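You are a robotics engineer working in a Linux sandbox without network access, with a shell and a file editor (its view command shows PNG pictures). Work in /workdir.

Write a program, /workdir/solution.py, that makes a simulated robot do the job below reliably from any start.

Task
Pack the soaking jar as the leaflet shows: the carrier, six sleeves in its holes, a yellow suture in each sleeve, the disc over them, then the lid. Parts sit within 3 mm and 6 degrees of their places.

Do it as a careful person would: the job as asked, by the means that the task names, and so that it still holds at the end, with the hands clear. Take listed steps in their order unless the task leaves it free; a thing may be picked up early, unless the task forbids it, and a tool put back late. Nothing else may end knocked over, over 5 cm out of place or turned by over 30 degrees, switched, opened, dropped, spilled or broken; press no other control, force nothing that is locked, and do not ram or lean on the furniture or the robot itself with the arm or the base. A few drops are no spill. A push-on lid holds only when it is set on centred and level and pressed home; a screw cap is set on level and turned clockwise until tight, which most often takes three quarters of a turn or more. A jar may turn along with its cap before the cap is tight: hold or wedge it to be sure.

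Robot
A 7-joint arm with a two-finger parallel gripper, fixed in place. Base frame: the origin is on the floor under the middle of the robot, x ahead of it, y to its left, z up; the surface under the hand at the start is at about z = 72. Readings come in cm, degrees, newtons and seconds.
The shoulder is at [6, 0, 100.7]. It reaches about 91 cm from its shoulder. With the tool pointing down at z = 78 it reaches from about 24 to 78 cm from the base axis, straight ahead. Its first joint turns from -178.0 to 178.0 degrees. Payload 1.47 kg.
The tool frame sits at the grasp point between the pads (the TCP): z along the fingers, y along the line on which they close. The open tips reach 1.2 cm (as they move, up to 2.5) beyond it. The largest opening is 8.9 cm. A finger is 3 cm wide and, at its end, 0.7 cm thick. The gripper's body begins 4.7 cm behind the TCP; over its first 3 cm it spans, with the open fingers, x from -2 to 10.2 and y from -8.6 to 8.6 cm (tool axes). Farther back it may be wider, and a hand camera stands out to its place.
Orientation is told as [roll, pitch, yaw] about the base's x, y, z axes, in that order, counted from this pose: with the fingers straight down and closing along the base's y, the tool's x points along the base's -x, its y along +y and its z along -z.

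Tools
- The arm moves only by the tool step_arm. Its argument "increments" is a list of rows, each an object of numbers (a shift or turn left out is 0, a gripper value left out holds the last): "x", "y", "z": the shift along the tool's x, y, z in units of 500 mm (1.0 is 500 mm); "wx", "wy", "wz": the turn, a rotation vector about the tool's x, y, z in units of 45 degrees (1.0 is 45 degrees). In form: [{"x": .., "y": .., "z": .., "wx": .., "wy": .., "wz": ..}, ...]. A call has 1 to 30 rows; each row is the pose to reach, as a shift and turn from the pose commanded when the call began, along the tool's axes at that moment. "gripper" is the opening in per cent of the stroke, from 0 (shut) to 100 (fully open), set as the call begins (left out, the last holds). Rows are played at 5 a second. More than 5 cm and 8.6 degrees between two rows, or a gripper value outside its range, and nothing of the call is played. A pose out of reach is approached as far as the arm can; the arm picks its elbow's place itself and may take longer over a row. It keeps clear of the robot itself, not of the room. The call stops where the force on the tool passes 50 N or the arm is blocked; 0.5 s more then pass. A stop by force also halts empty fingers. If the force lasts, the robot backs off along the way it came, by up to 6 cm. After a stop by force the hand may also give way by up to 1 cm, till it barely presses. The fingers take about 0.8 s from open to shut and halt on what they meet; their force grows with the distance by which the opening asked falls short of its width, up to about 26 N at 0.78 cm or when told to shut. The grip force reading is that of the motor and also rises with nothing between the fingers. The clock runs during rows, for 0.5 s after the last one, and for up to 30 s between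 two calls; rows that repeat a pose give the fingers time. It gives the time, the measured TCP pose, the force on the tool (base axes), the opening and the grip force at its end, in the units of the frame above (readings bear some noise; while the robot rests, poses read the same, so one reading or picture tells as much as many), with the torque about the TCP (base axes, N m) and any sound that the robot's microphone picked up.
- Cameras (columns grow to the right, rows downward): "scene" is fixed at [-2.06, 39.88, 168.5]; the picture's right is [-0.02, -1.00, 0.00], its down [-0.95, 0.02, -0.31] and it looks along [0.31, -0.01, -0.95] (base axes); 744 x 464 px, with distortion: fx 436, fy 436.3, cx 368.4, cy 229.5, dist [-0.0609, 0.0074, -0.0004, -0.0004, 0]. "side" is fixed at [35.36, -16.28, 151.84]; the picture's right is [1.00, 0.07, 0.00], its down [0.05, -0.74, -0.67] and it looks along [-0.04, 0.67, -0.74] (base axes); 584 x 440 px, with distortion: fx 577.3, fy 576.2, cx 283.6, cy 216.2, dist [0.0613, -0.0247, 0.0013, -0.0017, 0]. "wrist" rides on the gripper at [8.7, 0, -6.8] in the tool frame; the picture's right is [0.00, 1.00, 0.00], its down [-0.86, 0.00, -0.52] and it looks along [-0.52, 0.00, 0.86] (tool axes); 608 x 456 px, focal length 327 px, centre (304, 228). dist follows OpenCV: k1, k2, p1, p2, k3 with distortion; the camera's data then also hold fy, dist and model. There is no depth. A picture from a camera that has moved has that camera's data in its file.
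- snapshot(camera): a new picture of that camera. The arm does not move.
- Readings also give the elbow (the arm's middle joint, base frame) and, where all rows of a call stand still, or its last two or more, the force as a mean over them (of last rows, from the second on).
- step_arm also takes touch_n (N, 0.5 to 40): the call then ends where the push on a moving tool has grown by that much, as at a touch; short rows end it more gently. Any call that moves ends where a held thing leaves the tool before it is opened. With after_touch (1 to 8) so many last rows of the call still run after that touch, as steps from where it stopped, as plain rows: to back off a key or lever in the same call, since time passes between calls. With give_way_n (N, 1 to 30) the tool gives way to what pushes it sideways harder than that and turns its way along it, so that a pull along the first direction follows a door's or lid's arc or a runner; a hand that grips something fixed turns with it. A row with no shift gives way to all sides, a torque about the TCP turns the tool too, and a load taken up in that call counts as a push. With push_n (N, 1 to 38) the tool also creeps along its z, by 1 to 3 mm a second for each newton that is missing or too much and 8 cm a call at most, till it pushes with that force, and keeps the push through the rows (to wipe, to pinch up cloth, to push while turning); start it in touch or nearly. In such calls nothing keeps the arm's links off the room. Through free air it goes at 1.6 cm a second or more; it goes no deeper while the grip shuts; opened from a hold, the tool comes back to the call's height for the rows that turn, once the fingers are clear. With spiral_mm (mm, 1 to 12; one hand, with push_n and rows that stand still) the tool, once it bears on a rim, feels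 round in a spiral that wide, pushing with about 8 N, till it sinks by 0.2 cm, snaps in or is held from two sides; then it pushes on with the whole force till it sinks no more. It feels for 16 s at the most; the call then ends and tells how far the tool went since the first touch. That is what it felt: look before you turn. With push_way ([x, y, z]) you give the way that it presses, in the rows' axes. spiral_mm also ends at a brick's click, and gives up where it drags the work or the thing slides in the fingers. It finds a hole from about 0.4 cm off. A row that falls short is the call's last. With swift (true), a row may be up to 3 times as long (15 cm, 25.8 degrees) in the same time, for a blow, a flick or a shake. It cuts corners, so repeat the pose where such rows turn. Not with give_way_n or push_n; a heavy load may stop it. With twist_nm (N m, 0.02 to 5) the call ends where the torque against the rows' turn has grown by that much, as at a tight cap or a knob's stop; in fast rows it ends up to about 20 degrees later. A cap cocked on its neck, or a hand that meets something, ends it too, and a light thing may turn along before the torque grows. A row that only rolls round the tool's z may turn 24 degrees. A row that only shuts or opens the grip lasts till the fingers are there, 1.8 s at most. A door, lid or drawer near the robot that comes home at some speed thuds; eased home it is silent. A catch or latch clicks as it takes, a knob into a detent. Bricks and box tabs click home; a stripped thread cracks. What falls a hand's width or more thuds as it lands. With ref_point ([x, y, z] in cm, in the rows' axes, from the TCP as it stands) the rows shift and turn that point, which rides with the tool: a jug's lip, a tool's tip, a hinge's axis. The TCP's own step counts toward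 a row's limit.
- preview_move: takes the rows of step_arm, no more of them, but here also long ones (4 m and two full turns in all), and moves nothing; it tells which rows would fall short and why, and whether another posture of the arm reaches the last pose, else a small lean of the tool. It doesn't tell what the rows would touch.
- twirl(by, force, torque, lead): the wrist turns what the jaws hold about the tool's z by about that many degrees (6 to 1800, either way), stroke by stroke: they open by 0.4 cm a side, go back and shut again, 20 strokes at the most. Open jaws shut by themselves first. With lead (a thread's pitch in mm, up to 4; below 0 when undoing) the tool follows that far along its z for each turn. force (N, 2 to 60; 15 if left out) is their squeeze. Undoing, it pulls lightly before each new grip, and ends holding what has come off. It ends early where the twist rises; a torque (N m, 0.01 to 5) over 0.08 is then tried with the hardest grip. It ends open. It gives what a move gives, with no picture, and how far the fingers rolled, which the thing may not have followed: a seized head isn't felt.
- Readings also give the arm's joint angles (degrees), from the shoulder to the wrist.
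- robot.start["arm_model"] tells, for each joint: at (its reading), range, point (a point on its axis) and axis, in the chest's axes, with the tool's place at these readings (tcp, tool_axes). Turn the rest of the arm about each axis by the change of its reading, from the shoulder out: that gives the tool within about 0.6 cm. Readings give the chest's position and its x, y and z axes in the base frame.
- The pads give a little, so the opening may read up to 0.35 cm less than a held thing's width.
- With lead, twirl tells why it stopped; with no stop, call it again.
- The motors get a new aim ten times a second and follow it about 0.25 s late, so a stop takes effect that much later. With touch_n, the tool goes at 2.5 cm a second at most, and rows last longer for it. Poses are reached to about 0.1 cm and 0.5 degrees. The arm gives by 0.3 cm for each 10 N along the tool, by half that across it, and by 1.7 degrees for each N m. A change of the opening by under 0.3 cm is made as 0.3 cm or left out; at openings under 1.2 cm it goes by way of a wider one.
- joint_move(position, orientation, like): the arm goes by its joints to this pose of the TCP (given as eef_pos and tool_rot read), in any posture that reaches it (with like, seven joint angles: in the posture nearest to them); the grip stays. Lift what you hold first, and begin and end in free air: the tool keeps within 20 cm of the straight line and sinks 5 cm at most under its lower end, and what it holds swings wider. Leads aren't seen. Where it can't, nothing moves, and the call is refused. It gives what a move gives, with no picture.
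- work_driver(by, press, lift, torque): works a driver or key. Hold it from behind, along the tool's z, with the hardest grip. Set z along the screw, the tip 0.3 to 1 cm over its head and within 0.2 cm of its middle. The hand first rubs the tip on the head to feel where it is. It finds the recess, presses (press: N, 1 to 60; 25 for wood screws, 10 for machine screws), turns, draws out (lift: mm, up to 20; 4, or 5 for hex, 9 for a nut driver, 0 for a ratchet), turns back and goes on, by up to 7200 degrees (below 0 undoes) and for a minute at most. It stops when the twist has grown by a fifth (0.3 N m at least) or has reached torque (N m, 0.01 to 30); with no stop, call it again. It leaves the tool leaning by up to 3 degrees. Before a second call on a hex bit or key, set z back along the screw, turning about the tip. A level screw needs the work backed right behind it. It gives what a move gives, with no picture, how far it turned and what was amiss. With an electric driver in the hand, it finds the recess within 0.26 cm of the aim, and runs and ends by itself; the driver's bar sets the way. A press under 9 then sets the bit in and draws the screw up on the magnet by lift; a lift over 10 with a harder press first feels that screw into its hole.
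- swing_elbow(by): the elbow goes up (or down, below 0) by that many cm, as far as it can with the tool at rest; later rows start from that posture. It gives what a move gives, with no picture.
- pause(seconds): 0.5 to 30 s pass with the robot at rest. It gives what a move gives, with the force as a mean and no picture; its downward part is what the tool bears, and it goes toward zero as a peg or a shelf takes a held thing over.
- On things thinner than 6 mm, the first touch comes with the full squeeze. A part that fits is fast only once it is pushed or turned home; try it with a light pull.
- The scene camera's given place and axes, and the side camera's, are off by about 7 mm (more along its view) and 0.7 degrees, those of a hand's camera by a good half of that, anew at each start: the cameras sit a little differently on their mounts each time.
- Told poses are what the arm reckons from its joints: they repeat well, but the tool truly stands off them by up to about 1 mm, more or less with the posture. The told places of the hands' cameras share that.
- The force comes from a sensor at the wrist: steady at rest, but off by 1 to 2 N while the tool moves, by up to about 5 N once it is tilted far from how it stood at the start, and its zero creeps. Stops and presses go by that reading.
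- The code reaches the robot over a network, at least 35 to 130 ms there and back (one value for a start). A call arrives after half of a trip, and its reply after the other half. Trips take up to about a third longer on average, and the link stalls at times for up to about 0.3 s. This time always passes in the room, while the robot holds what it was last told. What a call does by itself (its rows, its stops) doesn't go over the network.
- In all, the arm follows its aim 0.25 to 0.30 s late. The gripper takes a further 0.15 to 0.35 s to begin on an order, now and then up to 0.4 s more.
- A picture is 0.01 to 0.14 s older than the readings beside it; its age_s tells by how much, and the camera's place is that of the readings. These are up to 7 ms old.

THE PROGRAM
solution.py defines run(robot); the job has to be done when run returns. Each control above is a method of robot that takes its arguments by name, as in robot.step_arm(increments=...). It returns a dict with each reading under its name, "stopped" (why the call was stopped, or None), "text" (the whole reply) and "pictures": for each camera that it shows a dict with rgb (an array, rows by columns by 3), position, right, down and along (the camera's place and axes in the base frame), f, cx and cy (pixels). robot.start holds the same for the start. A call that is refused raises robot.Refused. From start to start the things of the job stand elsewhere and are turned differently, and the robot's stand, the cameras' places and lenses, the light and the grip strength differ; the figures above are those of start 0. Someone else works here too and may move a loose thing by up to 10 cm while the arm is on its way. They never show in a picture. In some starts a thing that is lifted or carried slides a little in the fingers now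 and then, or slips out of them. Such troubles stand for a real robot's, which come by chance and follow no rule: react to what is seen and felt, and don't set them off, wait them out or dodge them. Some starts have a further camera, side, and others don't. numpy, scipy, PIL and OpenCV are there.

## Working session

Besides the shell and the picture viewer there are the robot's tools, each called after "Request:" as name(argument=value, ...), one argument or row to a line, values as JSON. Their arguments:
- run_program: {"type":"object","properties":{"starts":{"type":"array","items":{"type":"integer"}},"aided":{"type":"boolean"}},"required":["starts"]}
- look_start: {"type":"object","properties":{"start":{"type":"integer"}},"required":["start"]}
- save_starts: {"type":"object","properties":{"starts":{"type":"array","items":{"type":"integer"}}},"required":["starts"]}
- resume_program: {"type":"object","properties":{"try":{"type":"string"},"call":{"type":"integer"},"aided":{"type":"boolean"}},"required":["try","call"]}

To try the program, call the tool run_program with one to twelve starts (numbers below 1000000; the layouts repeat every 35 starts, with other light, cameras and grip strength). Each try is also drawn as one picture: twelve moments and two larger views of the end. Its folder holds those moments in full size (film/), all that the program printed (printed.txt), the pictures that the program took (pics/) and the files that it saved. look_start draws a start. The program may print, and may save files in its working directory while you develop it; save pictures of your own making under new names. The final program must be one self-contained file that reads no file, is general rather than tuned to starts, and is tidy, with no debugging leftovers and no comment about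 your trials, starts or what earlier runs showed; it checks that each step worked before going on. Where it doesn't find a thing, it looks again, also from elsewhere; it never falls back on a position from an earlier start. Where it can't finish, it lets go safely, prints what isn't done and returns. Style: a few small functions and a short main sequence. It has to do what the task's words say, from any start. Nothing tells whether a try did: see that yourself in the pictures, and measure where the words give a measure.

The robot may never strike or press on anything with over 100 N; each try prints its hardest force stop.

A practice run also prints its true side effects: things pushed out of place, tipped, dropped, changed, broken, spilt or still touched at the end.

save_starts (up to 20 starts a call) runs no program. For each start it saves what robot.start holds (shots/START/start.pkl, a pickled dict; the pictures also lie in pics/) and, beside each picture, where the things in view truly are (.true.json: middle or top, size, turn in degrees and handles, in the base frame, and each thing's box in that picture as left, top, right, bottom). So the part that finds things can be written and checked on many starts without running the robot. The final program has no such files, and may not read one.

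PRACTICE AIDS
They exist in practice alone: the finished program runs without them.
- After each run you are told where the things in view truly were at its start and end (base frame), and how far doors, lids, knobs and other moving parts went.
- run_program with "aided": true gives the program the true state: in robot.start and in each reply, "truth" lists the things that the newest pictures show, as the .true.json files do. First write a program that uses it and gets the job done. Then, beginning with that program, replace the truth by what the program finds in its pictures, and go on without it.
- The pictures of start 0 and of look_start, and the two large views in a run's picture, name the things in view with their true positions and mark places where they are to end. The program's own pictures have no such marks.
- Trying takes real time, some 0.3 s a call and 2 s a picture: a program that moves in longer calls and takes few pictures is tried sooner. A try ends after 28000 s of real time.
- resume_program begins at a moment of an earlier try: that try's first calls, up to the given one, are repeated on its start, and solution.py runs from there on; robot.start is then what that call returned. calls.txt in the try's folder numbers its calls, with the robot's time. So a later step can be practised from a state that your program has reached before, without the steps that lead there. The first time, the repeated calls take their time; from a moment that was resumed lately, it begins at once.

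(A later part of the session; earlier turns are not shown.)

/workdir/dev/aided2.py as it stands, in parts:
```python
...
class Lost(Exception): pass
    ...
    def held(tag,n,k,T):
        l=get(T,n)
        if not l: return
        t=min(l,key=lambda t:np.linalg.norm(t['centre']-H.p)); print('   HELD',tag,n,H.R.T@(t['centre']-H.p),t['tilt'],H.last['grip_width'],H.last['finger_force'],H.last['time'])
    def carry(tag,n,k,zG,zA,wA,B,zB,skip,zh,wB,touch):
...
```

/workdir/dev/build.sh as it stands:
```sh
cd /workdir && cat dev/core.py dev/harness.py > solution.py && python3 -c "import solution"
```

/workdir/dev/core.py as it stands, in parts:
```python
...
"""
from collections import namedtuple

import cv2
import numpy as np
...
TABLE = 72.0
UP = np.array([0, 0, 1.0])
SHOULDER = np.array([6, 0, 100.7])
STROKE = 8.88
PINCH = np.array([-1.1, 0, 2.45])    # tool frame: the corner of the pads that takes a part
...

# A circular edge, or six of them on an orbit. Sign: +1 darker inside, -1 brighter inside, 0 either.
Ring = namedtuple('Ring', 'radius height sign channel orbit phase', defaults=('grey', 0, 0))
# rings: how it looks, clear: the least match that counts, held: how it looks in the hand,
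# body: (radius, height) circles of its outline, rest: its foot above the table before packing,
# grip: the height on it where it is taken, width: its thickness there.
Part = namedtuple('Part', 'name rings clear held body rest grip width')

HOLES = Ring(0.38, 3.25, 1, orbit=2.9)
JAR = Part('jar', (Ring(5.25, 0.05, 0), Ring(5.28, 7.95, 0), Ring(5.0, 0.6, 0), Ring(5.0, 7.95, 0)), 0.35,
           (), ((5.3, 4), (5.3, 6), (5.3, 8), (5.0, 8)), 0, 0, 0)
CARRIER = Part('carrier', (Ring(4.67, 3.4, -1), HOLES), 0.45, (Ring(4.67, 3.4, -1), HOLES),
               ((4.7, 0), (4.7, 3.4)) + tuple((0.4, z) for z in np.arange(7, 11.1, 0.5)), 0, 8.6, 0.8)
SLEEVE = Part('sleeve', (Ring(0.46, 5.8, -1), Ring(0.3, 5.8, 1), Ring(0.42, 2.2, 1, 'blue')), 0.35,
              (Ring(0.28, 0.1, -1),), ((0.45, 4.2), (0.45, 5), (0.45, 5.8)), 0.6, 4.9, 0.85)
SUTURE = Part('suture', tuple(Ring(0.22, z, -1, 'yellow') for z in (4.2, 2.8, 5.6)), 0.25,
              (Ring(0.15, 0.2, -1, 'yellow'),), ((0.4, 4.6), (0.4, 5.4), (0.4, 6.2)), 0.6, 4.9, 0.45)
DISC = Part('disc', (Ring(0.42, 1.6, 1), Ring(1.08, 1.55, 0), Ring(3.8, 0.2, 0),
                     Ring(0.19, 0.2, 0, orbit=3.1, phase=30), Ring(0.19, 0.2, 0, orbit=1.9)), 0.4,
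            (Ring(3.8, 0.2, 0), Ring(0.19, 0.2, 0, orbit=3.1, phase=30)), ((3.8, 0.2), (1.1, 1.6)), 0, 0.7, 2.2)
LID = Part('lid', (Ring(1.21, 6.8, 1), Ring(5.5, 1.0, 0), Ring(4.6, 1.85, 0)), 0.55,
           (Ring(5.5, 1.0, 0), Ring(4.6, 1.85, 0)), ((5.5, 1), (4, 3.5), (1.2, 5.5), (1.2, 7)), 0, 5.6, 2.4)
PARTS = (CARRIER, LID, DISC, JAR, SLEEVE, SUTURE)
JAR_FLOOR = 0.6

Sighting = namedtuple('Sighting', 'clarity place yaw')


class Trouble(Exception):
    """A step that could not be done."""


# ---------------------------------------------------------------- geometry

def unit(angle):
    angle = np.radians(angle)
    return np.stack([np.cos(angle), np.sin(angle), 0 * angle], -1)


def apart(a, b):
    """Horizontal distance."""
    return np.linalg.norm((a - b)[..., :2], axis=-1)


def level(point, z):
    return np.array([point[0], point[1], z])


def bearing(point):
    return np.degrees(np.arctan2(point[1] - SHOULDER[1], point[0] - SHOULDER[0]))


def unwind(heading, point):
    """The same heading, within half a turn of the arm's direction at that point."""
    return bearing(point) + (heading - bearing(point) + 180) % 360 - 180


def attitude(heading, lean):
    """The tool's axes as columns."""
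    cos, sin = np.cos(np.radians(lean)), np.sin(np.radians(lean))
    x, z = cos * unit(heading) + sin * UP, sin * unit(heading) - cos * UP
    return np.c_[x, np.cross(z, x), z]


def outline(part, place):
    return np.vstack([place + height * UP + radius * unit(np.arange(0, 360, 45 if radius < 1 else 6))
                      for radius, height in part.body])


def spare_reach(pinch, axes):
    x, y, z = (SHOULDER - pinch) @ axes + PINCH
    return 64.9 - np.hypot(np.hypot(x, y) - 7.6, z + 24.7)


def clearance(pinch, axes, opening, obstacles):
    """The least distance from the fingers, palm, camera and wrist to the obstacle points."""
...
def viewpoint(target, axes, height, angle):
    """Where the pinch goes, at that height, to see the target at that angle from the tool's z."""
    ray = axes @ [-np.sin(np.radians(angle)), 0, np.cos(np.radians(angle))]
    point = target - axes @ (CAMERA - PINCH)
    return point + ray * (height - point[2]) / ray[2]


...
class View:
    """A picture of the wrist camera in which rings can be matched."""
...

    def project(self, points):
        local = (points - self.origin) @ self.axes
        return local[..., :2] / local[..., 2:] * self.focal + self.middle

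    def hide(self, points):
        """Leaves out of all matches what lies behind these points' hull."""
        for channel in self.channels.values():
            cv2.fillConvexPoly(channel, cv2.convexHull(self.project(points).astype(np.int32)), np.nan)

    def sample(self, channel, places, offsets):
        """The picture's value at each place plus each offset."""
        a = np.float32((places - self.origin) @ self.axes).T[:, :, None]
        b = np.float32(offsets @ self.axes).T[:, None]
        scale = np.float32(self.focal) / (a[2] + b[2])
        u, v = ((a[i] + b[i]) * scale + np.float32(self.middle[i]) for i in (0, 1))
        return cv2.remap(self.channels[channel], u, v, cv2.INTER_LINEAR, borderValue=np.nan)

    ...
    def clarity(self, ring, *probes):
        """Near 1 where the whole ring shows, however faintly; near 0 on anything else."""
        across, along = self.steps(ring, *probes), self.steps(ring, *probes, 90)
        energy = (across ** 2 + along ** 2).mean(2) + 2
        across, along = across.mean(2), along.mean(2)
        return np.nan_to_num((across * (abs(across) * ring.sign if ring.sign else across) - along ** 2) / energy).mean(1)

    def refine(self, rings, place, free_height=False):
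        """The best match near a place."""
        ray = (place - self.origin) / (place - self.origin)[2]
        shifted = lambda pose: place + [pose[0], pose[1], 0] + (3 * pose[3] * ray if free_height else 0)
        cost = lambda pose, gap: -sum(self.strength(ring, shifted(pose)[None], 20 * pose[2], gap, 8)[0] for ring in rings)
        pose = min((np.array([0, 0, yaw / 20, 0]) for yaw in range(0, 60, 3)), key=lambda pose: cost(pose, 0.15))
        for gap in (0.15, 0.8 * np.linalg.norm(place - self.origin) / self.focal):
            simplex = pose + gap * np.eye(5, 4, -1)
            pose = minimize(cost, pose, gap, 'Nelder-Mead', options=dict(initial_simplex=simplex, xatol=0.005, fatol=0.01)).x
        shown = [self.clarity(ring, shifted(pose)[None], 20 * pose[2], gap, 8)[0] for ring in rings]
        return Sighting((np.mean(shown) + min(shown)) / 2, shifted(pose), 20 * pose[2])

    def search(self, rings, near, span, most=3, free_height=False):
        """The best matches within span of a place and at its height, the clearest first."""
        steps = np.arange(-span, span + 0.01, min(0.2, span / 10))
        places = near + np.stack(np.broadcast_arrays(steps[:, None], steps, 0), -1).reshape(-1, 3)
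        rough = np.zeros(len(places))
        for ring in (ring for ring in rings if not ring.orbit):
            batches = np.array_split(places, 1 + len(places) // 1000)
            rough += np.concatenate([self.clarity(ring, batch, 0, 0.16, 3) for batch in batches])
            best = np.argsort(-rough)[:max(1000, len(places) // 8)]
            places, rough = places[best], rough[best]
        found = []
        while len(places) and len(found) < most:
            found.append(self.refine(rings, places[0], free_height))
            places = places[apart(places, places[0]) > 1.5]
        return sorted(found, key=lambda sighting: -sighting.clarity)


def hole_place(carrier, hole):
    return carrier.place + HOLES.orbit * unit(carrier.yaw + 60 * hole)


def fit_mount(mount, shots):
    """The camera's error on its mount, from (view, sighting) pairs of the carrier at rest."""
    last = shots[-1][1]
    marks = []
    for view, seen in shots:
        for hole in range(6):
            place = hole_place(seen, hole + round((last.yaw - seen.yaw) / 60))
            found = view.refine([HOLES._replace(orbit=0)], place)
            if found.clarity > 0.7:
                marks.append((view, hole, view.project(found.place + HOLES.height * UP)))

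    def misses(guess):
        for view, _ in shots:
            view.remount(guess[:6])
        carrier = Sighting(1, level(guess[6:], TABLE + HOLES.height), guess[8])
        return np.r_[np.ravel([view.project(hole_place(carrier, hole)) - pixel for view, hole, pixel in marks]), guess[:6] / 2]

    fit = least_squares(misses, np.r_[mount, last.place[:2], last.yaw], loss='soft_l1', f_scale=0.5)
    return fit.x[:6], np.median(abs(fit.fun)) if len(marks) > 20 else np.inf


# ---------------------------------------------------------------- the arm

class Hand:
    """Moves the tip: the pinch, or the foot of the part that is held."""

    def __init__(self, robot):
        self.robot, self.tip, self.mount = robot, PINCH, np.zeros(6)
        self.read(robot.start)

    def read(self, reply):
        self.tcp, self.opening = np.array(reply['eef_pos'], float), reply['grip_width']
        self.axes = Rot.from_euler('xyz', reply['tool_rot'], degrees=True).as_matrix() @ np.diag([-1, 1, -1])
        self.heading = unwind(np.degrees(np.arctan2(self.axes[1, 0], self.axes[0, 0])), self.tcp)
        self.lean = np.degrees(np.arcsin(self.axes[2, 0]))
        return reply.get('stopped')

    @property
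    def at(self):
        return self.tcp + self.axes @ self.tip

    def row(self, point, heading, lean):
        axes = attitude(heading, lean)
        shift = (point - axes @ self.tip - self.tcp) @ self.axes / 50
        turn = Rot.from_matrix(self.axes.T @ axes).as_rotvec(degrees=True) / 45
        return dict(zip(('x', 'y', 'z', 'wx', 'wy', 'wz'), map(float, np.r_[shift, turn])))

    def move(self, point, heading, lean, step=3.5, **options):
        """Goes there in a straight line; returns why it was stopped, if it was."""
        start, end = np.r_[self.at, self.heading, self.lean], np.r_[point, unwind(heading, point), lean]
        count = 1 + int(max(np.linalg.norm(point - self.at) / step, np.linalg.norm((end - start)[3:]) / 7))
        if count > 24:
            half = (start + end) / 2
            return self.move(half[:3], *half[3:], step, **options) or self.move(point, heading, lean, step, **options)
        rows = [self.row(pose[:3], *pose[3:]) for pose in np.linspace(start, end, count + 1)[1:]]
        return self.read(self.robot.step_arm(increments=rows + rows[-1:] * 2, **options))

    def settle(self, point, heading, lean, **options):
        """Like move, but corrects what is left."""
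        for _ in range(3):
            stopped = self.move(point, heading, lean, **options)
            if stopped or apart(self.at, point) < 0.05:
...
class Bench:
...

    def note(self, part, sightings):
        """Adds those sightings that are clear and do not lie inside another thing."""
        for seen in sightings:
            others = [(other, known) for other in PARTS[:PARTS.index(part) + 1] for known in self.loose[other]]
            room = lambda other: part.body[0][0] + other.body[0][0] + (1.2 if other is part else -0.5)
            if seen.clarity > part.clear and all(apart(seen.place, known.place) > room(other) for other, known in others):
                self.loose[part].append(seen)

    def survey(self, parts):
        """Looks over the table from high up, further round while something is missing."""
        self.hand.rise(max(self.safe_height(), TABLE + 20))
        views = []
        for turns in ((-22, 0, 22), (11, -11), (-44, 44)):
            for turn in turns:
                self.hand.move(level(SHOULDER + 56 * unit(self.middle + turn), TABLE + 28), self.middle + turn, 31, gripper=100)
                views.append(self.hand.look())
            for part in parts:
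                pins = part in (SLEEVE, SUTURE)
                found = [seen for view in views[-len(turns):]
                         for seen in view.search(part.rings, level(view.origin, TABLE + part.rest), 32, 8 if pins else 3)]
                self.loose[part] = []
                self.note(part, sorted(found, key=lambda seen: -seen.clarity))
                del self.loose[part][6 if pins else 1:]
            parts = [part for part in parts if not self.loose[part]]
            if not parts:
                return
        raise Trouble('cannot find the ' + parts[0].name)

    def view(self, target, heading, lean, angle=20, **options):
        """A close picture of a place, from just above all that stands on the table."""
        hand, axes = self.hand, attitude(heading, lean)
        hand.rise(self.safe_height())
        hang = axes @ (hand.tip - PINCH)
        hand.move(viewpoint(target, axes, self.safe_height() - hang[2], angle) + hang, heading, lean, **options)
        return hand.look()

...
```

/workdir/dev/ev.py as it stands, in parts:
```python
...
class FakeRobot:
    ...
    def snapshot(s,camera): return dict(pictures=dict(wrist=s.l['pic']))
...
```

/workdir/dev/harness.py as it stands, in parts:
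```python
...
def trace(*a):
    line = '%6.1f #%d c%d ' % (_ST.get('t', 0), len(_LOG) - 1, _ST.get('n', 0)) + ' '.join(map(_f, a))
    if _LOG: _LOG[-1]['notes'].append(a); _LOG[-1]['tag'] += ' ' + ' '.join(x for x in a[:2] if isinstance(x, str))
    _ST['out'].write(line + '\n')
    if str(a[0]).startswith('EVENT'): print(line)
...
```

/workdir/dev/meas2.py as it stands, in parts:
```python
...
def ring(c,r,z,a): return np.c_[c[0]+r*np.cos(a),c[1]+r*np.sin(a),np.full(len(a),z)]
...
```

```bash
cd /workdir && cp dev/core.py dev/core_v1.py && python3 - <<'E'
s=open('dev/core.py').read()
head,rest=s.split("# A circular edge, or six of them on an orbit.")
_,rest=rest.split("# ---------------------------------------------------------------- geometry")
mid,_=rest.split("# ---------------------------------------------------------------- the arm")
parts='''# A circular edge, or six of them on an orbit. Sign: +1 darker inside, -1 brighter inside, 0 either.
Ring = namedtuple('Ring', 'radius height sign channel orbit phase', defaults=('grey', 0, 0))
# The rings that show a thing, and the least clarity that counts as a match.
Look = namedtuple('Look', 'rings least')
Sighting = namedtuple('Sighting', 'clarity place yaw')
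# far, near, held: its rings from afar, from straight above and in the hand; body: (radius, height) of
# its outline; grip, width: the height on it where it is taken, and its thickness there; and heights of
# its foot over the table: rest before packing, mouth where it enters its seat, free where it is let go.
Part = namedtuple('Part', 'name far near held body grip width rest mouth free')

HOLES = Ring(0.38, 3.25, 1, orbit=2.9)
SLEEVE_RIMS = Ring(0.3, 6.3, 1, orbit=2.9)
JAR_LOOK = Look((Ring(5.25, 0.05, 0), Ring(5.28, 7.95, 0), Ring(5.0, 0.6, 0), Ring(5.0, 7.95, 0)), 0.35)
CARRIER_LOOK = Look((Ring(4.67, 3.4, -1), HOLES), 0.45)
DISC_LOOK = Look((Ring(0.42, 1.6, 1), Ring(1.08, 1.55, 0), Ring(3.8, 0.2, 0),
                  Ring(0.19, 0.2, 0, orbit=3.1, phase=30), Ring(0.19, 0.2, 0, orbit=1.9)), 0.4)
LID_LOOK = Look((Ring(1.21, 6.8, 1), Ring(5.5, 1.0, 0), Ring(4.6, 1.85, 0)), 0.55)
SLEEVE_TOP = Ring(0.46, 5.8, -1), Ring(0.3, 5.8, 1)
SUTURE_RINGS = tuple(Ring(0.22, z, -1, 'yellow') for z in (4.2, 2.8, 5.6))
FILLING = Ring(4.67, 3.4, -1), Ring(0.34, 11, 0), HOLES, SLEEVE_RIMS, Ring(0.46, 6.3, -1, orbit=2.9)

JAR = Part('jar', JAR_LOOK, JAR_LOOK, (), ((5.3, 4), (5.3, 6), (5.3, 8), (5.0, 8)), 0, 0, 0, 0, 0)
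CARRIER = Part('carrier', CARRIER_LOOK, CARRIER_LOOK, CARRIER_LOOK.rings,
               ((4.7, 0), (4.7, 3.4)) + tuple((0.4, z) for z in np.arange(7, 11.1, 0.5)), 8.6, 0.8, 0, 8, 0.6)
SLEEVE = Part('sleeve', Look(SLEEVE_TOP + (Ring(0.42, 2.2, 1, 'blue'),), 0.35), Look(SLEEVE_TOP, 0.6),
              (Ring(0.28, 0.1, -1),), ((0.45, 4.2), (0.45, 5), (0.45, 5.8)), 4.9, 0.85, 0.6, 4, 3.1)
SUTURE = Part('suture', Look(SUTURE_RINGS, 0.2), Look(SUTURE_RINGS, 0.6),
              (Ring(0.15, 0.85, -1, 'yellow'),), ((0.4, 4.6), (0.4, 5.4), (0.4, 6.2)), 4.9, 0.45, 0.6, 6.9, 4.5)
DISC = Part('disc', DISC_LOOK, DISC_LOOK, DISC_LOOK.rings[2:4], ((3.8, 0.2), (1.1, 1.6)), 0.7, 2.2, 0, 11.6, 8)
LID = Part('lid', LID_LOOK, LID_LOOK, LID_LOOK.rings[1:], ((5.5, 1), (4, 3.5), (1.2, 5.5), (1.2, 7)), 5.6, 2.4, 0, 8, 7.2)
PARTS = CARRIER, LID, DISC, JAR, SLEEVE, SUTURE
PINS = SLEEVE, SUTURE
SWEEPS = (-22, 0, 22), (11, -11), (-44, 44)
NUDGES = (0, 0), (0.22, 0), (-0.22, 0), (0, 0.22), (0, -0.22)


class Trouble(Exception):
    """A step cannot be done."""


class Slipped(Exception):
    """The held part has left the fingers."""


'''
arm='''# ---------------------------------------------------------------- the arm

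class Hand:
    """Moves the tip: the pinch, or the foot of the part that is held."""

    def __init__(self, robot):
        self.robot, self.mount = robot, np.zeros(6)
        self.held, self.tip = None, PINCH
        self.read(robot.start)

    def read(self, reply):
        self.tcp, self.opening = np.array(reply['eef_pos'], float), reply['grip_width']
        self.axes = Rot.from_euler('xyz', reply['tool_rot'], degrees=True).as_matrix() @ np.diag([-1, 1, -1])
        self.heading = unwind(np.degrees(np.arctan2(self.axes[1, 0], self.axes[0, 0])), self.tcp)
        self.lean = np.degrees(np.arcsin(self.axes[2, 0]))
        stopped = reply.get('stopped')
        if self.held and (self.opening < 0.2 or 'left the tool' in (stopped or '')):
            trace('EVENT slip', self.held.name, self.at)
            self.held, self.tip = None, PINCH
            raise Slipped
        return stopped

    @property
    def at(self):
        return self.tcp + self.axes @ self.tip

    def row(self, point, heading, lean):
        axes = attitude(heading, lean)
        shift = (point - axes @ self.tip - self.tcp) @ self.axes / 50
        turn = Rot.from_matrix(self.axes.T @ axes).as_rotvec(degrees=True) / 45
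        return dict(zip(('x', 'y', 'z', 'wx', 'wy', 'wz'), map(float, np.r_[shift, turn])))

    def move(self, point, heading, lean, step=3.5, **options):
        """Goes there in a straight line; returns why it was stopped, if it was."""
        start, end = np.r_[self.at, self.heading, self.lean], np.r_[point, unwind(heading, point), lean]
        count = 1 + int(max(np.linalg.norm(point - self.at) / step, np.linalg.norm((end - start)[3:]) / 7))
        if count > 24:
            half = (start + end) / 2
            return self.move(half[:3], *half[3:], step, **options) or self.move(point, heading, lean, step, **options)
        rows = [self.row(pose[:3], *pose[3:]) for pose in np.linspace(start, end, count + 1)[1:]]
        return self.read(self.robot.step_arm(increments=rows + rows[-1:] * 2, **options))

    def settle(self, point, heading, lean, **options):
        """Like move, but corrects what is left."""
        for _ in range(3):
            stopped = self.move(point, heading, lean, **options)
            if stopped or apart(self.at, point) < 0.05:
                return stopped

    def rise(self, height):
        if height > self.at[2] + 0.3:
            self.move(level(self.at, height), self.heading, self.lean, step=2)

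    def open(self, opening):
        self.held, self.tip = None, PINCH
        self.read(self.robot.step_arm(increments=[dict(x=0.0)], gripper=100 * opening / STROKE))

    def grasp(self, part, foot):
        """Shuts the fingers; tells whether the part is between them."""
        self.open(0)
        trace('gripped', part.name, self.opening)
        if abs(self.opening - part.width) > 0.35:
            self.open(part.width + 1.2)
            return False
        self.held, self.tip = part, (foot - self.tcp) @ self.axes * [1, 0, 1]
        return True

    def look(self):
        view = View(self.robot.snapshot(camera='wrist')['pictures']['wrist'], self.mount)
        end = 2.6 - 1.3 * (self.opening / STROKE) ** 2
        for side in (1, -1):
            finger = np.array([[x, side * (self.opening / 2 + y), z] for x in (-1.6, 1.6)
                               for y, z in ((0, end), (0.9, end), (0, -3), (2.5, -3))])
            view.hide(self.tcp + finger @ self.axes.T)
        return view


# ---------------------------------------------------------------- the job

class Bench:
    """What is known of the things on the table, and the steps of the job."""

    def __init__(self, robot):
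        self.hand = Hand(robot)
        scene = robot.start['pictures']['scene']
        origin, along = np.array(scene['position']), np.array(scene['along'])
        self.middle = bearing(origin + along * (TABLE - origin[2]) / along[2])
        self.loose = {part: [] for part in PARTS}    # sightings of what stands on the table
        self.homes = {}                              # where each kind of part was last taken from
        self.carrier = None                          # its sighting, once it is in the jar
        self.vacant = {}                             # the holes that still lack a sleeve, a suture

    @property
    def jar(self):
        return self.loose[JAR][0].place

    def obstacles(self):
        things = [(part, seen) for part in PARTS for seen in self.loose[part]]
        things += [(CARRIER, self.carrier)] if self.carrier else []
        return np.vstack([outline(part, seen.place) for part, seen in things])

    def safe_height(self):
        return TABLE + (9.5 if self.hand.held is CARRIER else 12.8)

    # ------------------------------------------------------------ looking

    def sweep(self, turns):
        """Pictures of the table from high up."""
        self.hand.rise(TABLE + 20)
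        for turn in turns:
            self.hand.move(level(SHOULDER + 56 * unit(self.middle + turn), TABLE + 28), self.middle + turn, 31)
            yield self.hand.look()

    def survey(self, parts, turns):
        """Notes where these parts seem to stand, leaving out matches that lie inside another thing."""
        views = list(self.sweep(turns))
        for part in parts:
            most = 8 if part in PINS else 1
            found = [seen for view in views
                     for seen in view.search(part.far.rings, level(view.origin, TABLE + part.rest), 32, most + 2)]
            self.loose[part] = []
            for seen in sorted(found, key=lambda seen: -seen.clarity):
                room = lambda other: part.body[0][0] + other.body[0][0] + (1.2 if other is part else -0.5)
                free = all(apart(seen.place, known.place) > room(other) for other in PARTS for known in self.loose[other])
                if seen.clarity > part.far.least and free and len(self.loose[part]) < most:
                    self.loose[part].append(seen)
            trace('survey', part.name, np.array([seen.clarity for seen in self.loose[part]]))

    def locate(self, parts):
        """Surveys the table, further round while a part is missing."""
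        for turns in SWEEPS:
            self.survey(parts, turns)
            parts = [part for part in parts if not self.loose[part]]
            if not parts:
                return
        raise Trouble('cannot find the ' + parts[0].name)

    def view(self, target, heading, lean=20, angle=20):
        """A close picture of a place, from just above all that stands on the table."""
        hand, top = self.hand, self.safe_height()
        hand.rise(top)
        for turn in np.linspace(unwind(heading, target) - bearing(target), 0, 15):
            axes = attitude(bearing(target) + turn, lean)
            hang = axes @ (hand.tip - PINCH)
            pinch = viewpoint(target, axes, top - hang[2], angle)
            if spare_reach(pinch, axes) > 1:
                break
        hand.move(pinch + hang, bearing(target) + turn, lean)
        return hand.look()

    def calibrate(self):
        """Measures how the camera sits on the hand, from pictures of the carrier from all sides."""
        for _ in range(3):
            self.locate([CARRIER])
            seen, shots = self.loose[CARRIER][0], []
            for turn, lean, angle in ((-135, 6, 25), (-70, 18, 36), (0, 6, 12), (0, 36, 36), (70, 18, 12), (135, 6, 36)):
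                view = self.view(seen.place + 3 * UP, bearing(seen.place) + turn, lean, angle)
                seen = view.search(CARRIER.near.rings, seen.place, 12)[0]
                if seen.clarity < CARRIER.near.least:
                    break
                shots.append((view, seen))
            else:
                mount, miss = fit_mount(self.hand.mount, shots)
                trace('mount', mount, miss)
                if miss < 0.6:
                    self.hand.mount = mount
                    return
        raise Trouble('cannot calibrate the camera')

    def measure_held(self, view):
        """Finds the foot of the held part, as it may have slid in the fingers."""
        hand, part = self.hand, self.hand.held
        axis = hand.axes @ (PINCH - hand.tip)
        seen = view.search(part.held, hand.at, 0.7, 1, free_height=part not in PINS)[0]
        trace('held', part.name, seen, (seen.place - hand.at) @ attitude(hand.heading, 0), hand.opening)
        if seen.clarity > 0.2 and np.linalg.norm(seen.place - hand.at) < 1.2:
            hand.tip = (seen.place - hand.tcp) @ hand.axes
        view.hide(np.vstack([outline(part, hand.at), hand.at]))

    def see_jar(self, view, span):
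        """Updates the jar's place and what is in it. Tells whether it is in the picture."""
        if not self.carrier:
            seen = view.search(JAR.near.rings, self.jar, span, 2)[0]
            trace('jar', seen, seen.place - self.jar)
            if seen.clarity > JAR.near.least:
                self.loose[JAR] = [seen]
            return seen.clarity > JAR.near.least
        seen = view.search(FILLING, self.carrier.place, span, 1)[0]
        shown = [view.shows(ring, seen.place, seen.yaw) for ring in FILLING]
        trace('filling', seen, seen.place - self.carrier.place, np.array(shown))
        if shown[0] < 0.4:
            return False
        if apart(seen.place, self.carrier.place) > 0.2:
            self.loose[JAR] = [seen._replace(place=self.jar + seen.place - self.carrier.place)]
        self.carrier = seen
        holes = [hole_place(seen, hole) for hole in range(6)]
        rims = np.array([view.shows(SLEEVE_RIMS._replace(orbit=0), hole) for hole in holes])
        yellow = np.array([view.mean('yellow', hole + 6.4 * UP) for hole in holes])
        trace('holes', rims, yellow)
        self.vacant = {SLEEVE: [hole for hole, rim in zip(holes, rims) if rim < 0.4],
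                       SUTURE: [hole for hole, tint in zip(holes, yellow) if not tint > 15]}
        return True

    # ------------------------------------------------------------ handling

    def aim(self, pinch, lean, opening, obstacles, top):
        """The heading with most room to work at a place, and a mark for it."""
        obstacles = np.vstack([obstacles[apart(obstacles, pinch) < 16], level(pinch, 0)])

        def mark(turn):
            axes = attitude(bearing(pinch) + turn, lean)
            reach = min(spare_reach(pose, axes) for pose in (pinch, level(pinch, top)))
            return min(0.5, reach - 0.5, clearance(pinch, axes, opening, obstacles)) - abs(turn) / 1500

        best, turn = max((mark(turn), turn) for turn in range(-140, 141, 5))
        return best, bearing(pinch) + turn

    def aim_put(self, part, goal, lean):
        obstacles = self.obstacles()
        if part not in PINS:
            obstacles = obstacles[apart(obstacles, goal) > 6]
        return self.aim(goal + part.grip * UP, lean, part.width + 0.6, obstacles, self.safe_height() + part.grip)

    def plan(self, part, place, goal):
        """The heading to take a part with, and the lean for its whole carry."""
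        plans, obstacles = [], self.obstacles()
        for lean in range(15, 43, 3):
            mark, heading = self.aim(place + part.grip * UP, lean, part.width + 1.2, obstacles, self.safe_height() + part.grip)
            plans.append((min(mark, self.aim_put(part, goal, lean)[0]) - abs(lean - 21) / 120, heading, lean))
        trace('plan', np.array(max(plans)))
        return max(plans)[1:]

    def goal(self, part):
        """Where the foot of the next such part is to be let go."""
        if part in PINS:
            place = max(self.vacant[part], key=lambda hole: (hole - self.jar) @ unit(bearing(self.jar) + 10))
        else:
            place = self.carrier.place if part is DISC else self.jar
        return level(place, TABLE + part.free)

    def candidates(self, part):
        """Places where such a part may stand: those known, then those of new surveys."""
        for turns in ((),) + SWEEPS:
            if turns:
                self.survey([part], turns)
            self.loose[part].sort(key=lambda seen: seen.clarity)
            while self.loose[part]:
                yield self.loose[part].pop().place

    def take(self, part):
        """Finds a part, looks at it closely and grips it. Returns the hand's lean."""
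        hand = self.hand
        hand.open(part.width + 1.2)
        for place in self.candidates(part):
            heading, lean = self.plan(part, place, self.goal(part))
            view = self.view(place + part.grip * UP / 2, heading)
            seen = view.search(part.near.rings, place, 1.2, 1)[0]
            trace('take', part.name, seen, seen.place - place)
            if seen.clarity < part.near.least:
                trace('EVENT not there', part.name, seen)
                continue
            pinch = seen.place + part.grip * UP
            hand.move(level(pinch, hand.at[2]), heading, lean)
            stopped = hand.move(pinch + 2 * UP, heading, lean, touch_n=6) or hand.settle(pinch, heading, lean, touch_n=6)
            if not stopped and hand.grasp(part, seen.place):
                self.homes[part] = seen.place
                return lean
            trace('EVENT missed', part.name, stopped, hand.at - pinch)
        raise Trouble('cannot find or grip the ' + part.name)

    def lower(self, goal, mouth, heading, lean, overshoot):
        """Lowers the held part's foot to the goal, feeling round if it meets an edge. Tells whether it got there."""
        hand = self.hand
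        hand.move(level(goal, hand.at[2]), heading, lean)
        for ahead, aside in NUDGES:
            spot = goal + ahead * unit(heading) + aside * unit(heading + 90)
            stopped = hand.settle(level(spot, mouth + 0.9), heading, lean, touch_n=4)
            trace('above', hand.held.name, stopped, hand.at - goal, goal)
            if not stopped:
                stopped = hand.move(spot - overshoot * UP, heading, lean, step=0.4, touch_n=3)
            trace('down', hand.held.name, bool(stopped), hand.at - goal, hand.opening)
            if hand.at[2] < goal[2] + 0.45:
                return True
            trace('EVENT blocked', hand.held.name, hand.at - goal)
            hand.rise(max(hand.at[2] + 0.5, mouth + 0.9))
        return False

    def find_jar(self, *pose):
        """Looks at the jar from close by, and searches for it if it has been moved."""
        for turns in ((),) + SWEEPS:
            if turns:
                trace('EVENT jar gone')
                rings, old = (FILLING, self.carrier) if self.carrier else (JAR.far.rings, self.loose[JAR][0])
                seen = max((view.search(rings, old.place, 14)[0] for view in self.sweep(turns)), key=lambda seen: seen.clarity)
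                self.loose[JAR] = [seen._replace(place=level(seen.place, TABLE))]
                self.carrier = self.carrier and seen
            view = self.view(self.jar + 4 * UP, *pose)
            if self.hand.held:
                self.measure_held(view)
            if self.see_jar(view, 1.5):
                return view
        raise Trouble('cannot find the jar')

    def put(self, part, lean):
        """Brings the held part to its seat and lets go."""
        hand = self.hand
        for _ in range(3):
            heading = self.aim_put(part, self.goal(part), lean)[1]
            self.find_jar(heading, *((20, 20) if part in PINS else (lean, 11)))
            goal = self.goal(part)
            heading = self.aim_put(part, goal, lean)[1]
            if self.lower(goal, TABLE + part.mouth, heading, lean, 0 if part in PINS else 1):
                if part is LID:
                    hand.move(goal - UP, heading, lean, step=0.3, touch_n=8)
                hand.open(max(1.25, part.width + 0.6))
                return
        raise Trouble('the %s does not go in' % part.name)

    def is_packed(self, part):
        """Looks whether the part is in its seat; for sleeves and sutures, whether all six are."""
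        if part in PINS:
            self.find_jar(self.hand.heading)
            trace('done', part.name, len(self.vacant[part]))
            return not self.vacant[part]
        view = self.view(self.jar + 4 * UP, self.hand.heading)
        seen = view.search(part.near.rings[part is DISC:], self.goal(part), 1.5, 1)[0]
        trace('done', part.name, seen, seen.place - self.goal(part), np.array([view.shows(ring, seen.place, seen.yaw) for ring in part.near.rings]))
        packed = seen.clarity > part.near.least and apart(seen.place, self.goal(part)) < 0.7
        if packed and part is CARRIER:
            self.carrier = seen
            self.find_jar(self.hand.heading)
        return packed

    def pack(self, part):
        for _ in range(14 if part in PINS else 5):
            try:
                self.put(part, self.take(part))
            except Slipped:
                print('The %s slipped out of the fingers.' % part.name)
            if self.is_packed(part):
                return
        raise Trouble('the %s will not stay in its place' % part.name)

    def stand_clear(self):
        """Sets down what is still held where it was taken from, and lifts the hand."""
        hand = self.hand
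        try:
            if hand.held:
                home = self.homes[hand.held]
                hand.rise(self.safe_height())
                self.lower(home + 0.3 * UP, home[2] + 2.2, hand.heading, hand.lean, 0.3)
                hand.open(hand.held.width + 1.2)
        except Slipped:
            pass
        hand.rise(TABLE + 22)


def run(robot):
    bench = Bench(robot)
    steps = [CARRIER, SLEEVE, SUTURE, DISC, LID]
    try:
        bench.calibrate()
        bench.locate(PARTS)
        while steps:
            bench.pack(steps[0])
            steps.pop(0)
    except (Trouble, robot.Refused) as trouble:
        print('Stopped: %s. Not done: %s.' % (trouble, ', '.join(part.name for part in steps)))
    bench.stand_clear()
'''
mid=mid.replace('''    def refine(self, rings''','''    def shows(self, ring, place, yaw=0):
        """The clarity of one ring at one place."""
        return self.clarity(ring, place[None], yaw, 0.8 * np.linalg.norm(place - self.origin) / self.focal, 8)[0]

    def mean(self, channel, point):
        return self.sample(channel, point[None], 0.1 * unit(np.arange(0, 360, 45))).mean()

    def refine(self, rings''').replace("shown = [self.clarity(ring, shifted(pose)[None], 20 * pose[2], gap, 8)[0] for ring in rings]","shown = [self.shows(ring, shifted(pose), 20 * pose[2]) for ring in rings]")
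open('dev/core.py','w').write(head+parts+"# ---------------------------------------------------------------- geometry"+mid+arm)
E
sh dev/build.sh; grep -n "def measure_held" -A12 dev/core.py | head -20
```

```text
412:    def measure_held(self, view):
413-        """Finds the foot of the held part, as it may have slid in the fingers."""
414-        hand, part = self.hand, self.hand.held
415-        axis = hand.axes @ (PINCH - hand.tip)
416-        seen = view.search(part.held, hand.at, 0.7, 1, free_height=part not in PINS)[0]
417-        trace('held', part.name, seen, (seen.place - hand.at) @ attitude(hand.heading, 0), hand.opening)
418-        if seen.clarity > 0.2 and np.linalg.norm(seen.place - hand.at) < 1.2:
419-            hand.tip = (seen.place - hand.tcp) @ hand.axes
420-        view.hide(np.vstack([outline(part, hand.at), hand.at]))
421-
422-    def see_jar(self, view, span):
423-        """Updates the jar's place and what is in it. Tells whether it is in the picture."""
424-        if not self.carrier:
```

```bash
cd /workdir && python3 - <<'E'
s=open('dev/core.py').read()
def sub(a,b,cnt=1):
    global s
    assert s.count(a)>=1,a
    s=s.replace(a,b)
def between(a,b,new):
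    global s
    i=s.index(a); j=s.index(b,i); s=s[:i]+new+s[j:]
sub("from collections import namedtuple\n","from collections import namedtuple\nfrom copy import copy\n")
between("# The rings that show a thing","Sighting =","""# The rings that show a thing, the least clarity that counts as a match, and rings that may show as well.
Look = namedtuple('Look', 'rings least hints', defaults=((),))
""")
between("Part = namedtuple","SWEEPS =","""Part = namedtuple('Part', 'name far near body rest held grip width mouth free', defaults=(None,) * 5)

HOLES = Ring(0.38, 3.25, 1, orbit=2.9)
SLEEVE_RIMS = Ring(0.3, 6.3, 1, orbit=2.9)
SLEEVE_TOP = Ring(0.46, 5.8, -1), Ring(0.3, 5.8, 1)
SUTURE_RINGS = tuple(Ring(0.22, z, -1, 'yellow') for z in (4.2, 2.8, 5.6))
DISC_PLATE = Ring(3.8, 0.2, 0), Ring(0.19, 0.2, 0, orbit=3.1, phase=30), Ring(0.19, 0.2, 0, orbit=1.9)
RIM_LOOK = Look((Ring(5.28, 7.95, 0), Ring(5.0, 7.95, 0)), 0.3)
JAR_LOOK = Look((Ring(5.25, 0.05, 0), Ring(5.0, 0.6, 0)) + RIM_LOOK.rings, 0.35)
CARRIER_LOOK = Look((Ring(4.67, 3.4, -1), HOLES), 0.45)
LOADED_LOOK = Look(CARRIER_LOOK.rings[:1], 0.5, (Ring(0.34, 11, 0), HOLES, SLEEVE_RIMS, Ring(0.46, 6.3, -1, orbit=2.9)))
DISC_LOOK = Look((Ring(0.42, 1.6, 1), Ring(1.08, 1.55, 0)) + DISC_PLATE, 0.4)
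COVERED_LOOK = Look(DISC_PLATE, 0.35, DISC_LOOK.rings[1:2])
LID_LOOK = Look((Ring(1.21, 6.8, 1), Ring(5.5, 1.0, 0), Ring(4.6, 1.85, 0)), 0.55)
STEM = tuple((0.4, z) for z in np.arange(7, 11.1, 0.5))
WALL = (5.3, 3.4), (5.3, 5.4), (5.3, 7.4), (5.0, 7.4)

CARRIER = Part('carrier', CARRIER_LOOK, CARRIER_LOOK, ((4.7, 0), (4.7, 3.4)) + STEM, 0,
               Look(CARRIER_LOOK.rings, 0.2), grip=8.6, width=0.8, mouth=8, free=0.6)
SLEEVE = Part('sleeve', Look(SLEEVE_TOP + (Ring(0.42, 2.2, 1, 'blue'),), 0.35), Look(SLEEVE_TOP, 0.6),
              ((0.45, 4.2), (0.45, 5), (0.45, 5.8)), 0.6,
              Look((Ring(0.28, 0.1, -1),), 0.3), grip=4.9, width=0.85, mouth=4, free=3.1)
SUTURE = Part('suture', Look(SUTURE_RINGS, 0.2), Look(SUTURE_RINGS, 0.6), ((0.4, 4.6), (0.4, 5.4), (0.4, 6.2)), 0.6,
              Look((Ring(0.15, 0.85, -1, 'yellow'),), 0.2), grip=4.9, width=0.45, mouth=6.9, free=4.5)
DISC = Part('disc', DISC_LOOK, DISC_LOOK, ((3.8, 0.2), (1.1, 1.6)), 0,
            Look(DISC_PLATE[:2], 0.2), grip=0.7, width=2.2, mouth=11.6, free=8)
LID = Part('lid', LID_LOOK, LID_LOOK, ((5.5, 1), (4, 3.5), (1.2, 5.5), (1.2, 7)), 0,
           Look(LID_LOOK.rings[1:], 0.2), grip=5.6, width=2.4, mouth=8, free=7.2)
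JAR = Part('jar', JAR_LOOK, JAR_LOOK, ((5.3, 4), (5.3, 6), (5.3, 8), (5.0, 8)), 0)
# The jar once a part is in it, known by that part's rings.
JAR_WITH = {CARRIER: Part('jar', LOADED_LOOK, LOADED_LOOK, WALL + STEM, CARRIER.free),
            DISC: Part('jar', COVERED_LOOK, COVERED_LOOK, ((5.3, 0), (0.4, 3.6)), DISC.free),
            LID: Part('jar', LID_LOOK, LID_LOOK, LID.body, LID.free)}
PARTS = CARRIER, LID, DISC, JAR, SLEEVE, SUTURE
PINS = SLEEVE, SUTURE
""")
# View changes
sub('''    def project(self, points):''','''    def turned(self, turn, pivot):
        """The same picture, had the camera and all it shows been turned about the pivot."""
        view = copy(self)
        view.origin, view.axes = pivot + turn @ (self.origin - pivot), turn @ self.axes
        return view

    def project(self, points):''')
sub("def refine(self, rings, place, free_height=False):","def refine(self, look, place, free_height=False):")
sub('''        ray = (place - self.origin) / (place - self.origin)[2]
''','''        rings, ray = look.rings + look.hints, (place - self.origin) / (place - self.origin)[2]
''')
sub("20 * pose[2]) for ring in rings]","20 * pose[2]) for ring in look.rings]")
sub("def search(self, rings, near, span, most=3, free_height=False):","def search(self, look, near, span, most=1, free_height=False):")
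sub("for ring in (ring for ring in rings if not ring.orbit):","for ring in (ring for ring in look.rings + look.hints if not ring.orbit):")
sub("self.refine(rings, places[0], free_height)","self.refine(look, places[0], free_height)")
sub("view.refine([HOLES._replace(orbit=0)], place)","view.refine(Look((HOLES._replace(orbit=0),), 0), place)")
sub('''        self.held, self.tip = None, PINCH
        self.read(robot.start)''','''        self.held, self.tip = None, PINCH
        self.upright = 0    # the lean at which the held part stands upright
        self.read(robot.start)''')
sub('''(foot - self.tcp) @ self.axes * [1, 0, 1]
''','''(foot - self.tcp) @ self.axes * [1, 0, 1]
        self.upright = self.lean
''')
sub('''        return view


# ---------------------------------------------------------------- the job''','''        if self.held:
            self.measure_held(view)
        return view

    def measure_held(self, view):
        """Finds the foot of the held part, as it may have slid in the fingers, and hides the part in the view."""
        axes = attitude(self.heading, self.upright)
        view = view.turned(axes @ self.axes.T, self.at)
        seen = view.search(self.held.held, self.at, 0.7, free_height=self.held not in PINS)[0]
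        trace('held', self.held.name, seen, (seen.place - self.at) @ attitude(self.heading, 0), self.opening)
        view.hide(np.vstack([outline(self.held, self.at), self.at]))
        if seen.clarity > self.held.held.least and np.linalg.norm(seen.place - self.at) < 1.2:
            self.tip = self.tip + (seen.place - self.at) @ axes


# ---------------------------------------------------------------- the job''')
between("        self.loose = {part: [] for part in PARTS}","    # ------------------------------------------------------------ looking",'''        self.known = {part: [] for part in PARTS}    # sightings of what stands on the table
        self.vessel = JAR                            # the jar as it looks now
        self.vacant = {}                             # the holes that still lack a sleeve, a suture
        self.homes = {}                              # where each kind of part was last taken from

    @property
    def jar(self):
        return level(self.known[self.vessel][0].place, TABLE)

    def obstacles(self):
        return np.vstack([outline(part, seen.place) for part, sightings in self.known.items() for seen in sightings])

    def safe_height(self):
        return TABLE + (9.5 if self.hand.held is CARRIER else 12.8)

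''')
between("    def survey(self, parts, turns):","    def view(self, target",'''    def note(self, part, sightings):
        """Keeps those sightings that are clear and do not lie inside another thing."""
        for seen in sorted(sightings, key=lambda seen: -seen.clarity):
            room = lambda other: part.body[0][0] + other.body[0][0] + (1.2 if other is part else -0.5)
            free = all(apart(seen.place, known.place) > room(other) for other in self.known for known in self.known[other])
            if seen.clarity > part.far.least and free and len(self.known[part]) < (8 if part in PINS else 1):
                self.known[part].append(seen)

    def survey(self, parts, turns):
        """Notes where these parts seem to stand."""
        views = list(self.sweep(turns))
        for part in parts:
            self.known[part] = []
            self.note(part, [seen for view in views
                             for seen in view.search(part.far, level(view.origin, TABLE + part.rest), 32, 9 if part in PINS else 3)])
            trace('survey', part.name, np.array([seen.clarity for seen in self.known[part]]))

    def locate(self, parts):
        """Surveys the table, further round while a part is missing."""
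        for turns in SWEEPS:
            self.survey(parts, turns)
            parts = [part for part in parts if not self.known[part]]
            if not parts:
                return
        raise Trouble('cannot find the ' + parts[0].name)

    def candidates(self, part):
        """Places where such a part may stand: those known, then those of new surveys."""
        for turns in ((),) + SWEEPS:
            if turns:
                self.survey([part], turns)
            while self.known[part]:
                yield self.known[part].pop(0).place

''')
sub("self.loose[CARRIER][0], []","self.known[CARRIER][0], []")
sub("view.search(CARRIER.near.rings, seen.place, 12)[0]","view.search(CARRIER.near, seen.place, 12, 3)[0]")
between("    def measure_held(self, view):\n        \"\"\"Finds the foot of the held part, as it may have slid in the fingers.\"\"\"","    # ------------------------------------------------------------ handling",'''    def find_jar(self, *pose):
        """Looks at the jar from close by, searching for it if it has been moved."""
        try:
            for place in self.candidates(self.vessel):
                view = self.view(level(place, TABLE + 4), *pose)
                seen = view.search(self.vessel.near, place, 1.5)[0]
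                trace('jar', seen, seen.place - place, np.array([view.shows(r, seen.place, seen.yaw) for r in self.vessel.near.rings + self.vessel.near.hints]))
                if seen.clarity > self.vessel.near.least:
                    self.known[self.vessel] = [seen]
                    return view
                trace('EVENT jar gone')
        except Slipped:
            self.known[self.vessel] = [Sighting(1, place, 0)]
            raise
        raise Trouble('cannot find the jar')

    def see_holes(self, view):
        holes = [hole_place(self.known[self.vessel][0], hole) for hole in range(6)]
        rims = np.array([view.shows(SLEEVE_RIMS._replace(orbit=0), hole) for hole in holes])
        yellow = np.array([view.mean('yellow', hole + 6.4 * UP) for hole in holes])
        trace('holes', rims, yellow)
        self.vacant = {SLEEVE: [hole for hole, rim in zip(holes, rims) if rim < 0.4],
                       SUTURE: [hole for hole, tint in zip(holes, yellow) if not tint > 15]}

''')
between("    def goal(self, part):","    def lower(self, goal",'''    def goal(self, part):
        """Where the foot of the next such part is to be let go."""
        if part not in PINS:
            return level(self.jar, TABLE + part.free)
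        if not self.vacant[part]:
            raise Trouble('no hole seems free for the ' + part.name)
        return level(max(self.vacant[part], key=lambda hole: hole @ unit(self.middle)), TABLE + part.free)

    def take(self, part):
        """Finds a part, looks at it closely and grips it."""
        hand = self.hand
        hand.open(part.width + 1.2)
        for place in self.candidates(part):
            view = self.view(place + part.grip * UP / 2, self.plan(part, place)[0])
            seen = view.search(part.near, place, 1.2)[0]
            trace('take', part.name, seen, seen.place - place)
            if seen.clarity < part.near.least:
                trace('EVENT not there', part.name, seen)
                continue
            if part in PINS:
                self.note(part, [other for other in view.search(part.far, place, 4, 3) if apart(other.place, seen.place) > 2])
            pinch, (heading, lean) = seen.place + part.grip * UP, self.plan(part, seen.place)
            hand.move(level(pinch, hand.at[2]), heading, lean)
            stopped = hand.move(pinch + 2 * UP, heading, lean, touch_n=6) or hand.settle(pinch, heading, lean, touch_n=6)
            if not stopped and hand.grasp(part, seen.place):
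                self.homes[part] = seen.place
                return
            trace('EVENT missed', part.name, stopped, hand.at - pinch)
        raise Trouble('cannot find or grip the ' + part.name)

''')
sub("def plan(self, part, place, goal):","def plan(self, part, place):")
sub("plans, obstacles = [], self.obstacles()","plans, obstacles, goal = [], self.obstacles(), self.goal(part)")
sub("obstacles = obstacles[apart(obstacles, goal) > 6]","obstacles = obstacles[apart(obstacles, goal) > 6]")
sub("def lower(self, goal, mouth, heading, lean, overshoot):","def lower(self, goal, mouth, heading, overshoot):")
sub('''        hand = self.hand
        hand.move(level(goal, hand.at[2]), heading, lean)''','''        hand, lean = self.hand, self.hand.upright
        hand.move(level(goal, hand.at[2]), heading, lean)''')
between("    def find_jar(self, *pose):\n        \"\"\"Looks at the jar from close by, and searches","    def stand_clear",'''    def put(self, part):
        """Brings the held part to its seat and lets go."""
        hand, lean = self.hand, self.hand.upright
        for _ in range(3):
            heading = self.aim_put(part, self.goal(part), lean)[1]
            view = self.find_jar(heading, *((20, 20) if part in PINS else (lean, 11)))
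            if part in PINS:
                self.see_holes(view)
            goal = self.goal(part)
            if part is LID:
                rim = view.search(RIM_LOOK, self.jar, 0.5)[0]
                trace('rim', rim, rim.place - self.jar)
                goal = level(rim.place, goal[2]) if rim.clarity > RIM_LOOK.least else goal
            heading = self.aim_put(part, goal, lean)[1]
            if self.lower(goal, TABLE + part.mouth, heading, 0 if part in PINS else 1):
                if part is LID:
                    hand.move(goal - UP, heading, lean, step=0.3, touch_n=8)
                hand.open(max(1.25, part.width + 0.6))
                return
        raise Trouble('the %s does not go in' % part.name)

    def is_packed(self, part):
        """Looks whether the part is in its seat; for sleeves and sutures, whether all six are."""
        if part in PINS:
            self.see_holes(self.find_jar(self.hand.heading))
            trace('done', part.name, len(self.vacant[part]))
            return not self.vacant[part]
        view, vessel = self.view(self.jar + 4 * UP, self.hand.heading), JAR_WITH[part]
        seen = view.search(vessel.near, self.goal(part), 1.5)[0]
        rim = view.search(RIM_LOOK, self.jar, 1.5)[0]
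        trace('done', part.name, seen, seen.place - self.goal(part), np.array([view.shows(r, seen.place, seen.yaw) for r in vessel.near.rings + vessel.near.hints]), rim)
        if seen.clarity < vessel.near.least or apart(seen.place, self.jar) > 0.7:
            return False
        del self.known[self.vessel]
        self.vessel, self.known[vessel] = vessel, [seen]
        if part is CARRIER:
            self.see_holes(view)
        return True

    def pack(self, part):
        for _ in range(14 if part in PINS else 5):
            try:
                self.take(part)
                self.put(part)
            except Slipped:
                print('The %s slipped out of the fingers.' % part.name)
            if self.is_packed(part):
                return
        raise Trouble('the %s will not stay in its place' % part.name)

''')
sub("home[2] + 2.2, hand.heading, hand.lean, 0.3)","home[2] + 2.2, hand.heading, 0.3)")
open('dev/core.py','w').write(s)
E
sh dev/build.sh; grep -n "loose" dev/core.py
```

```text
(no output)
```

```bash
cd /workdir && python3 - <<'E'
s=open('dev/core.py').read()
def sub(a,b,cnt=1):
    global s
    assert s.count(a)>=1,a
    s=s.replace(a,b)
def between(a,b,new):
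    global s
    i=s.index(a); j=s.index(b,i); s=s[:i]+new+s[j:]
sub('''                yield self.known[part].pop(0).place
''','''                yield self.known[part][0].place
                del self.known[part][0]
''')
sub('''those known, then those of new surveys."""''','''those known, then those of new surveys. One passed over is forgotten."""''')
between("    @property\n    def jar(self):","    def safe_height",'''    def obstacles(self, but=SHOULDER):
        """Points on all things, but the one at that place."""
        return np.vstack([outline(part, seen.place) for part, sightings in self.known.items()
                          for seen in sightings if apart(seen.place, but) > 1.5] + [level(SHOULDER, TABLE)])

''')
sub("        self.vessel = JAR                            # the jar as it looks now\n","        self.vessel, self.jar = JAR, None            # how the jar looks now, and where it was last seen\n")
between("        try:\n            for place in self.candidates(self.vessel):","        raise Trouble('cannot find the jar')",'''        for place in self.candidates(self.vessel):
            view = self.view(level(place, TABLE + 4), *pose)
            seen = view.search(self.vessel.near, place, 1.5)[0]
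            trace('jar', seen, seen.place - place, np.array([view.shows(r, seen.place, seen.yaw) for r in self.vessel.near.rings + self.vessel.near.hints]))
            if seen.clarity > self.vessel.near.least:
                self.known[self.vessel], self.jar = [seen], level(seen.place, TABLE)
                return view
            trace('EVENT jar gone')
''')
sub('''        obstacles = self.obstacles()
        if part not in PINS:
            obstacles = obstacles[apart(obstacles, goal) > 6]
        return self.aim(goal + part.grip * UP, lean, part.width + 0.6, obstacles,''','''        return self.aim(goal + part.grip * UP, lean, part.width + 0.6, self.obstacles(goal),''')
sub("[], self.obstacles(), self.goal(part)","[], self.obstacles(place), self.goal(part)")
sub("self.note(part, [other for other in view.search(part.far, place, 4, 3) if apart(other.place, seen.place) > 2])","self.note(part, view.search(part.far, place, 4, 3))")
sub("                self.homes[part] = seen.place\n","                self.homes[part] = seen.place\n                del self.known[part][0]\n")
sub("        bench.locate(PARTS)\n","        bench.locate(PARTS)\n        bench.jar = bench.known[JAR][0].place\n")
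sub("def obstacles(self, but=SHOULDER)","def obstacles(self, but)")
open('dev/core.py','w').write(s)
E
sh dev/build.sh
```

```text
(no output)
```

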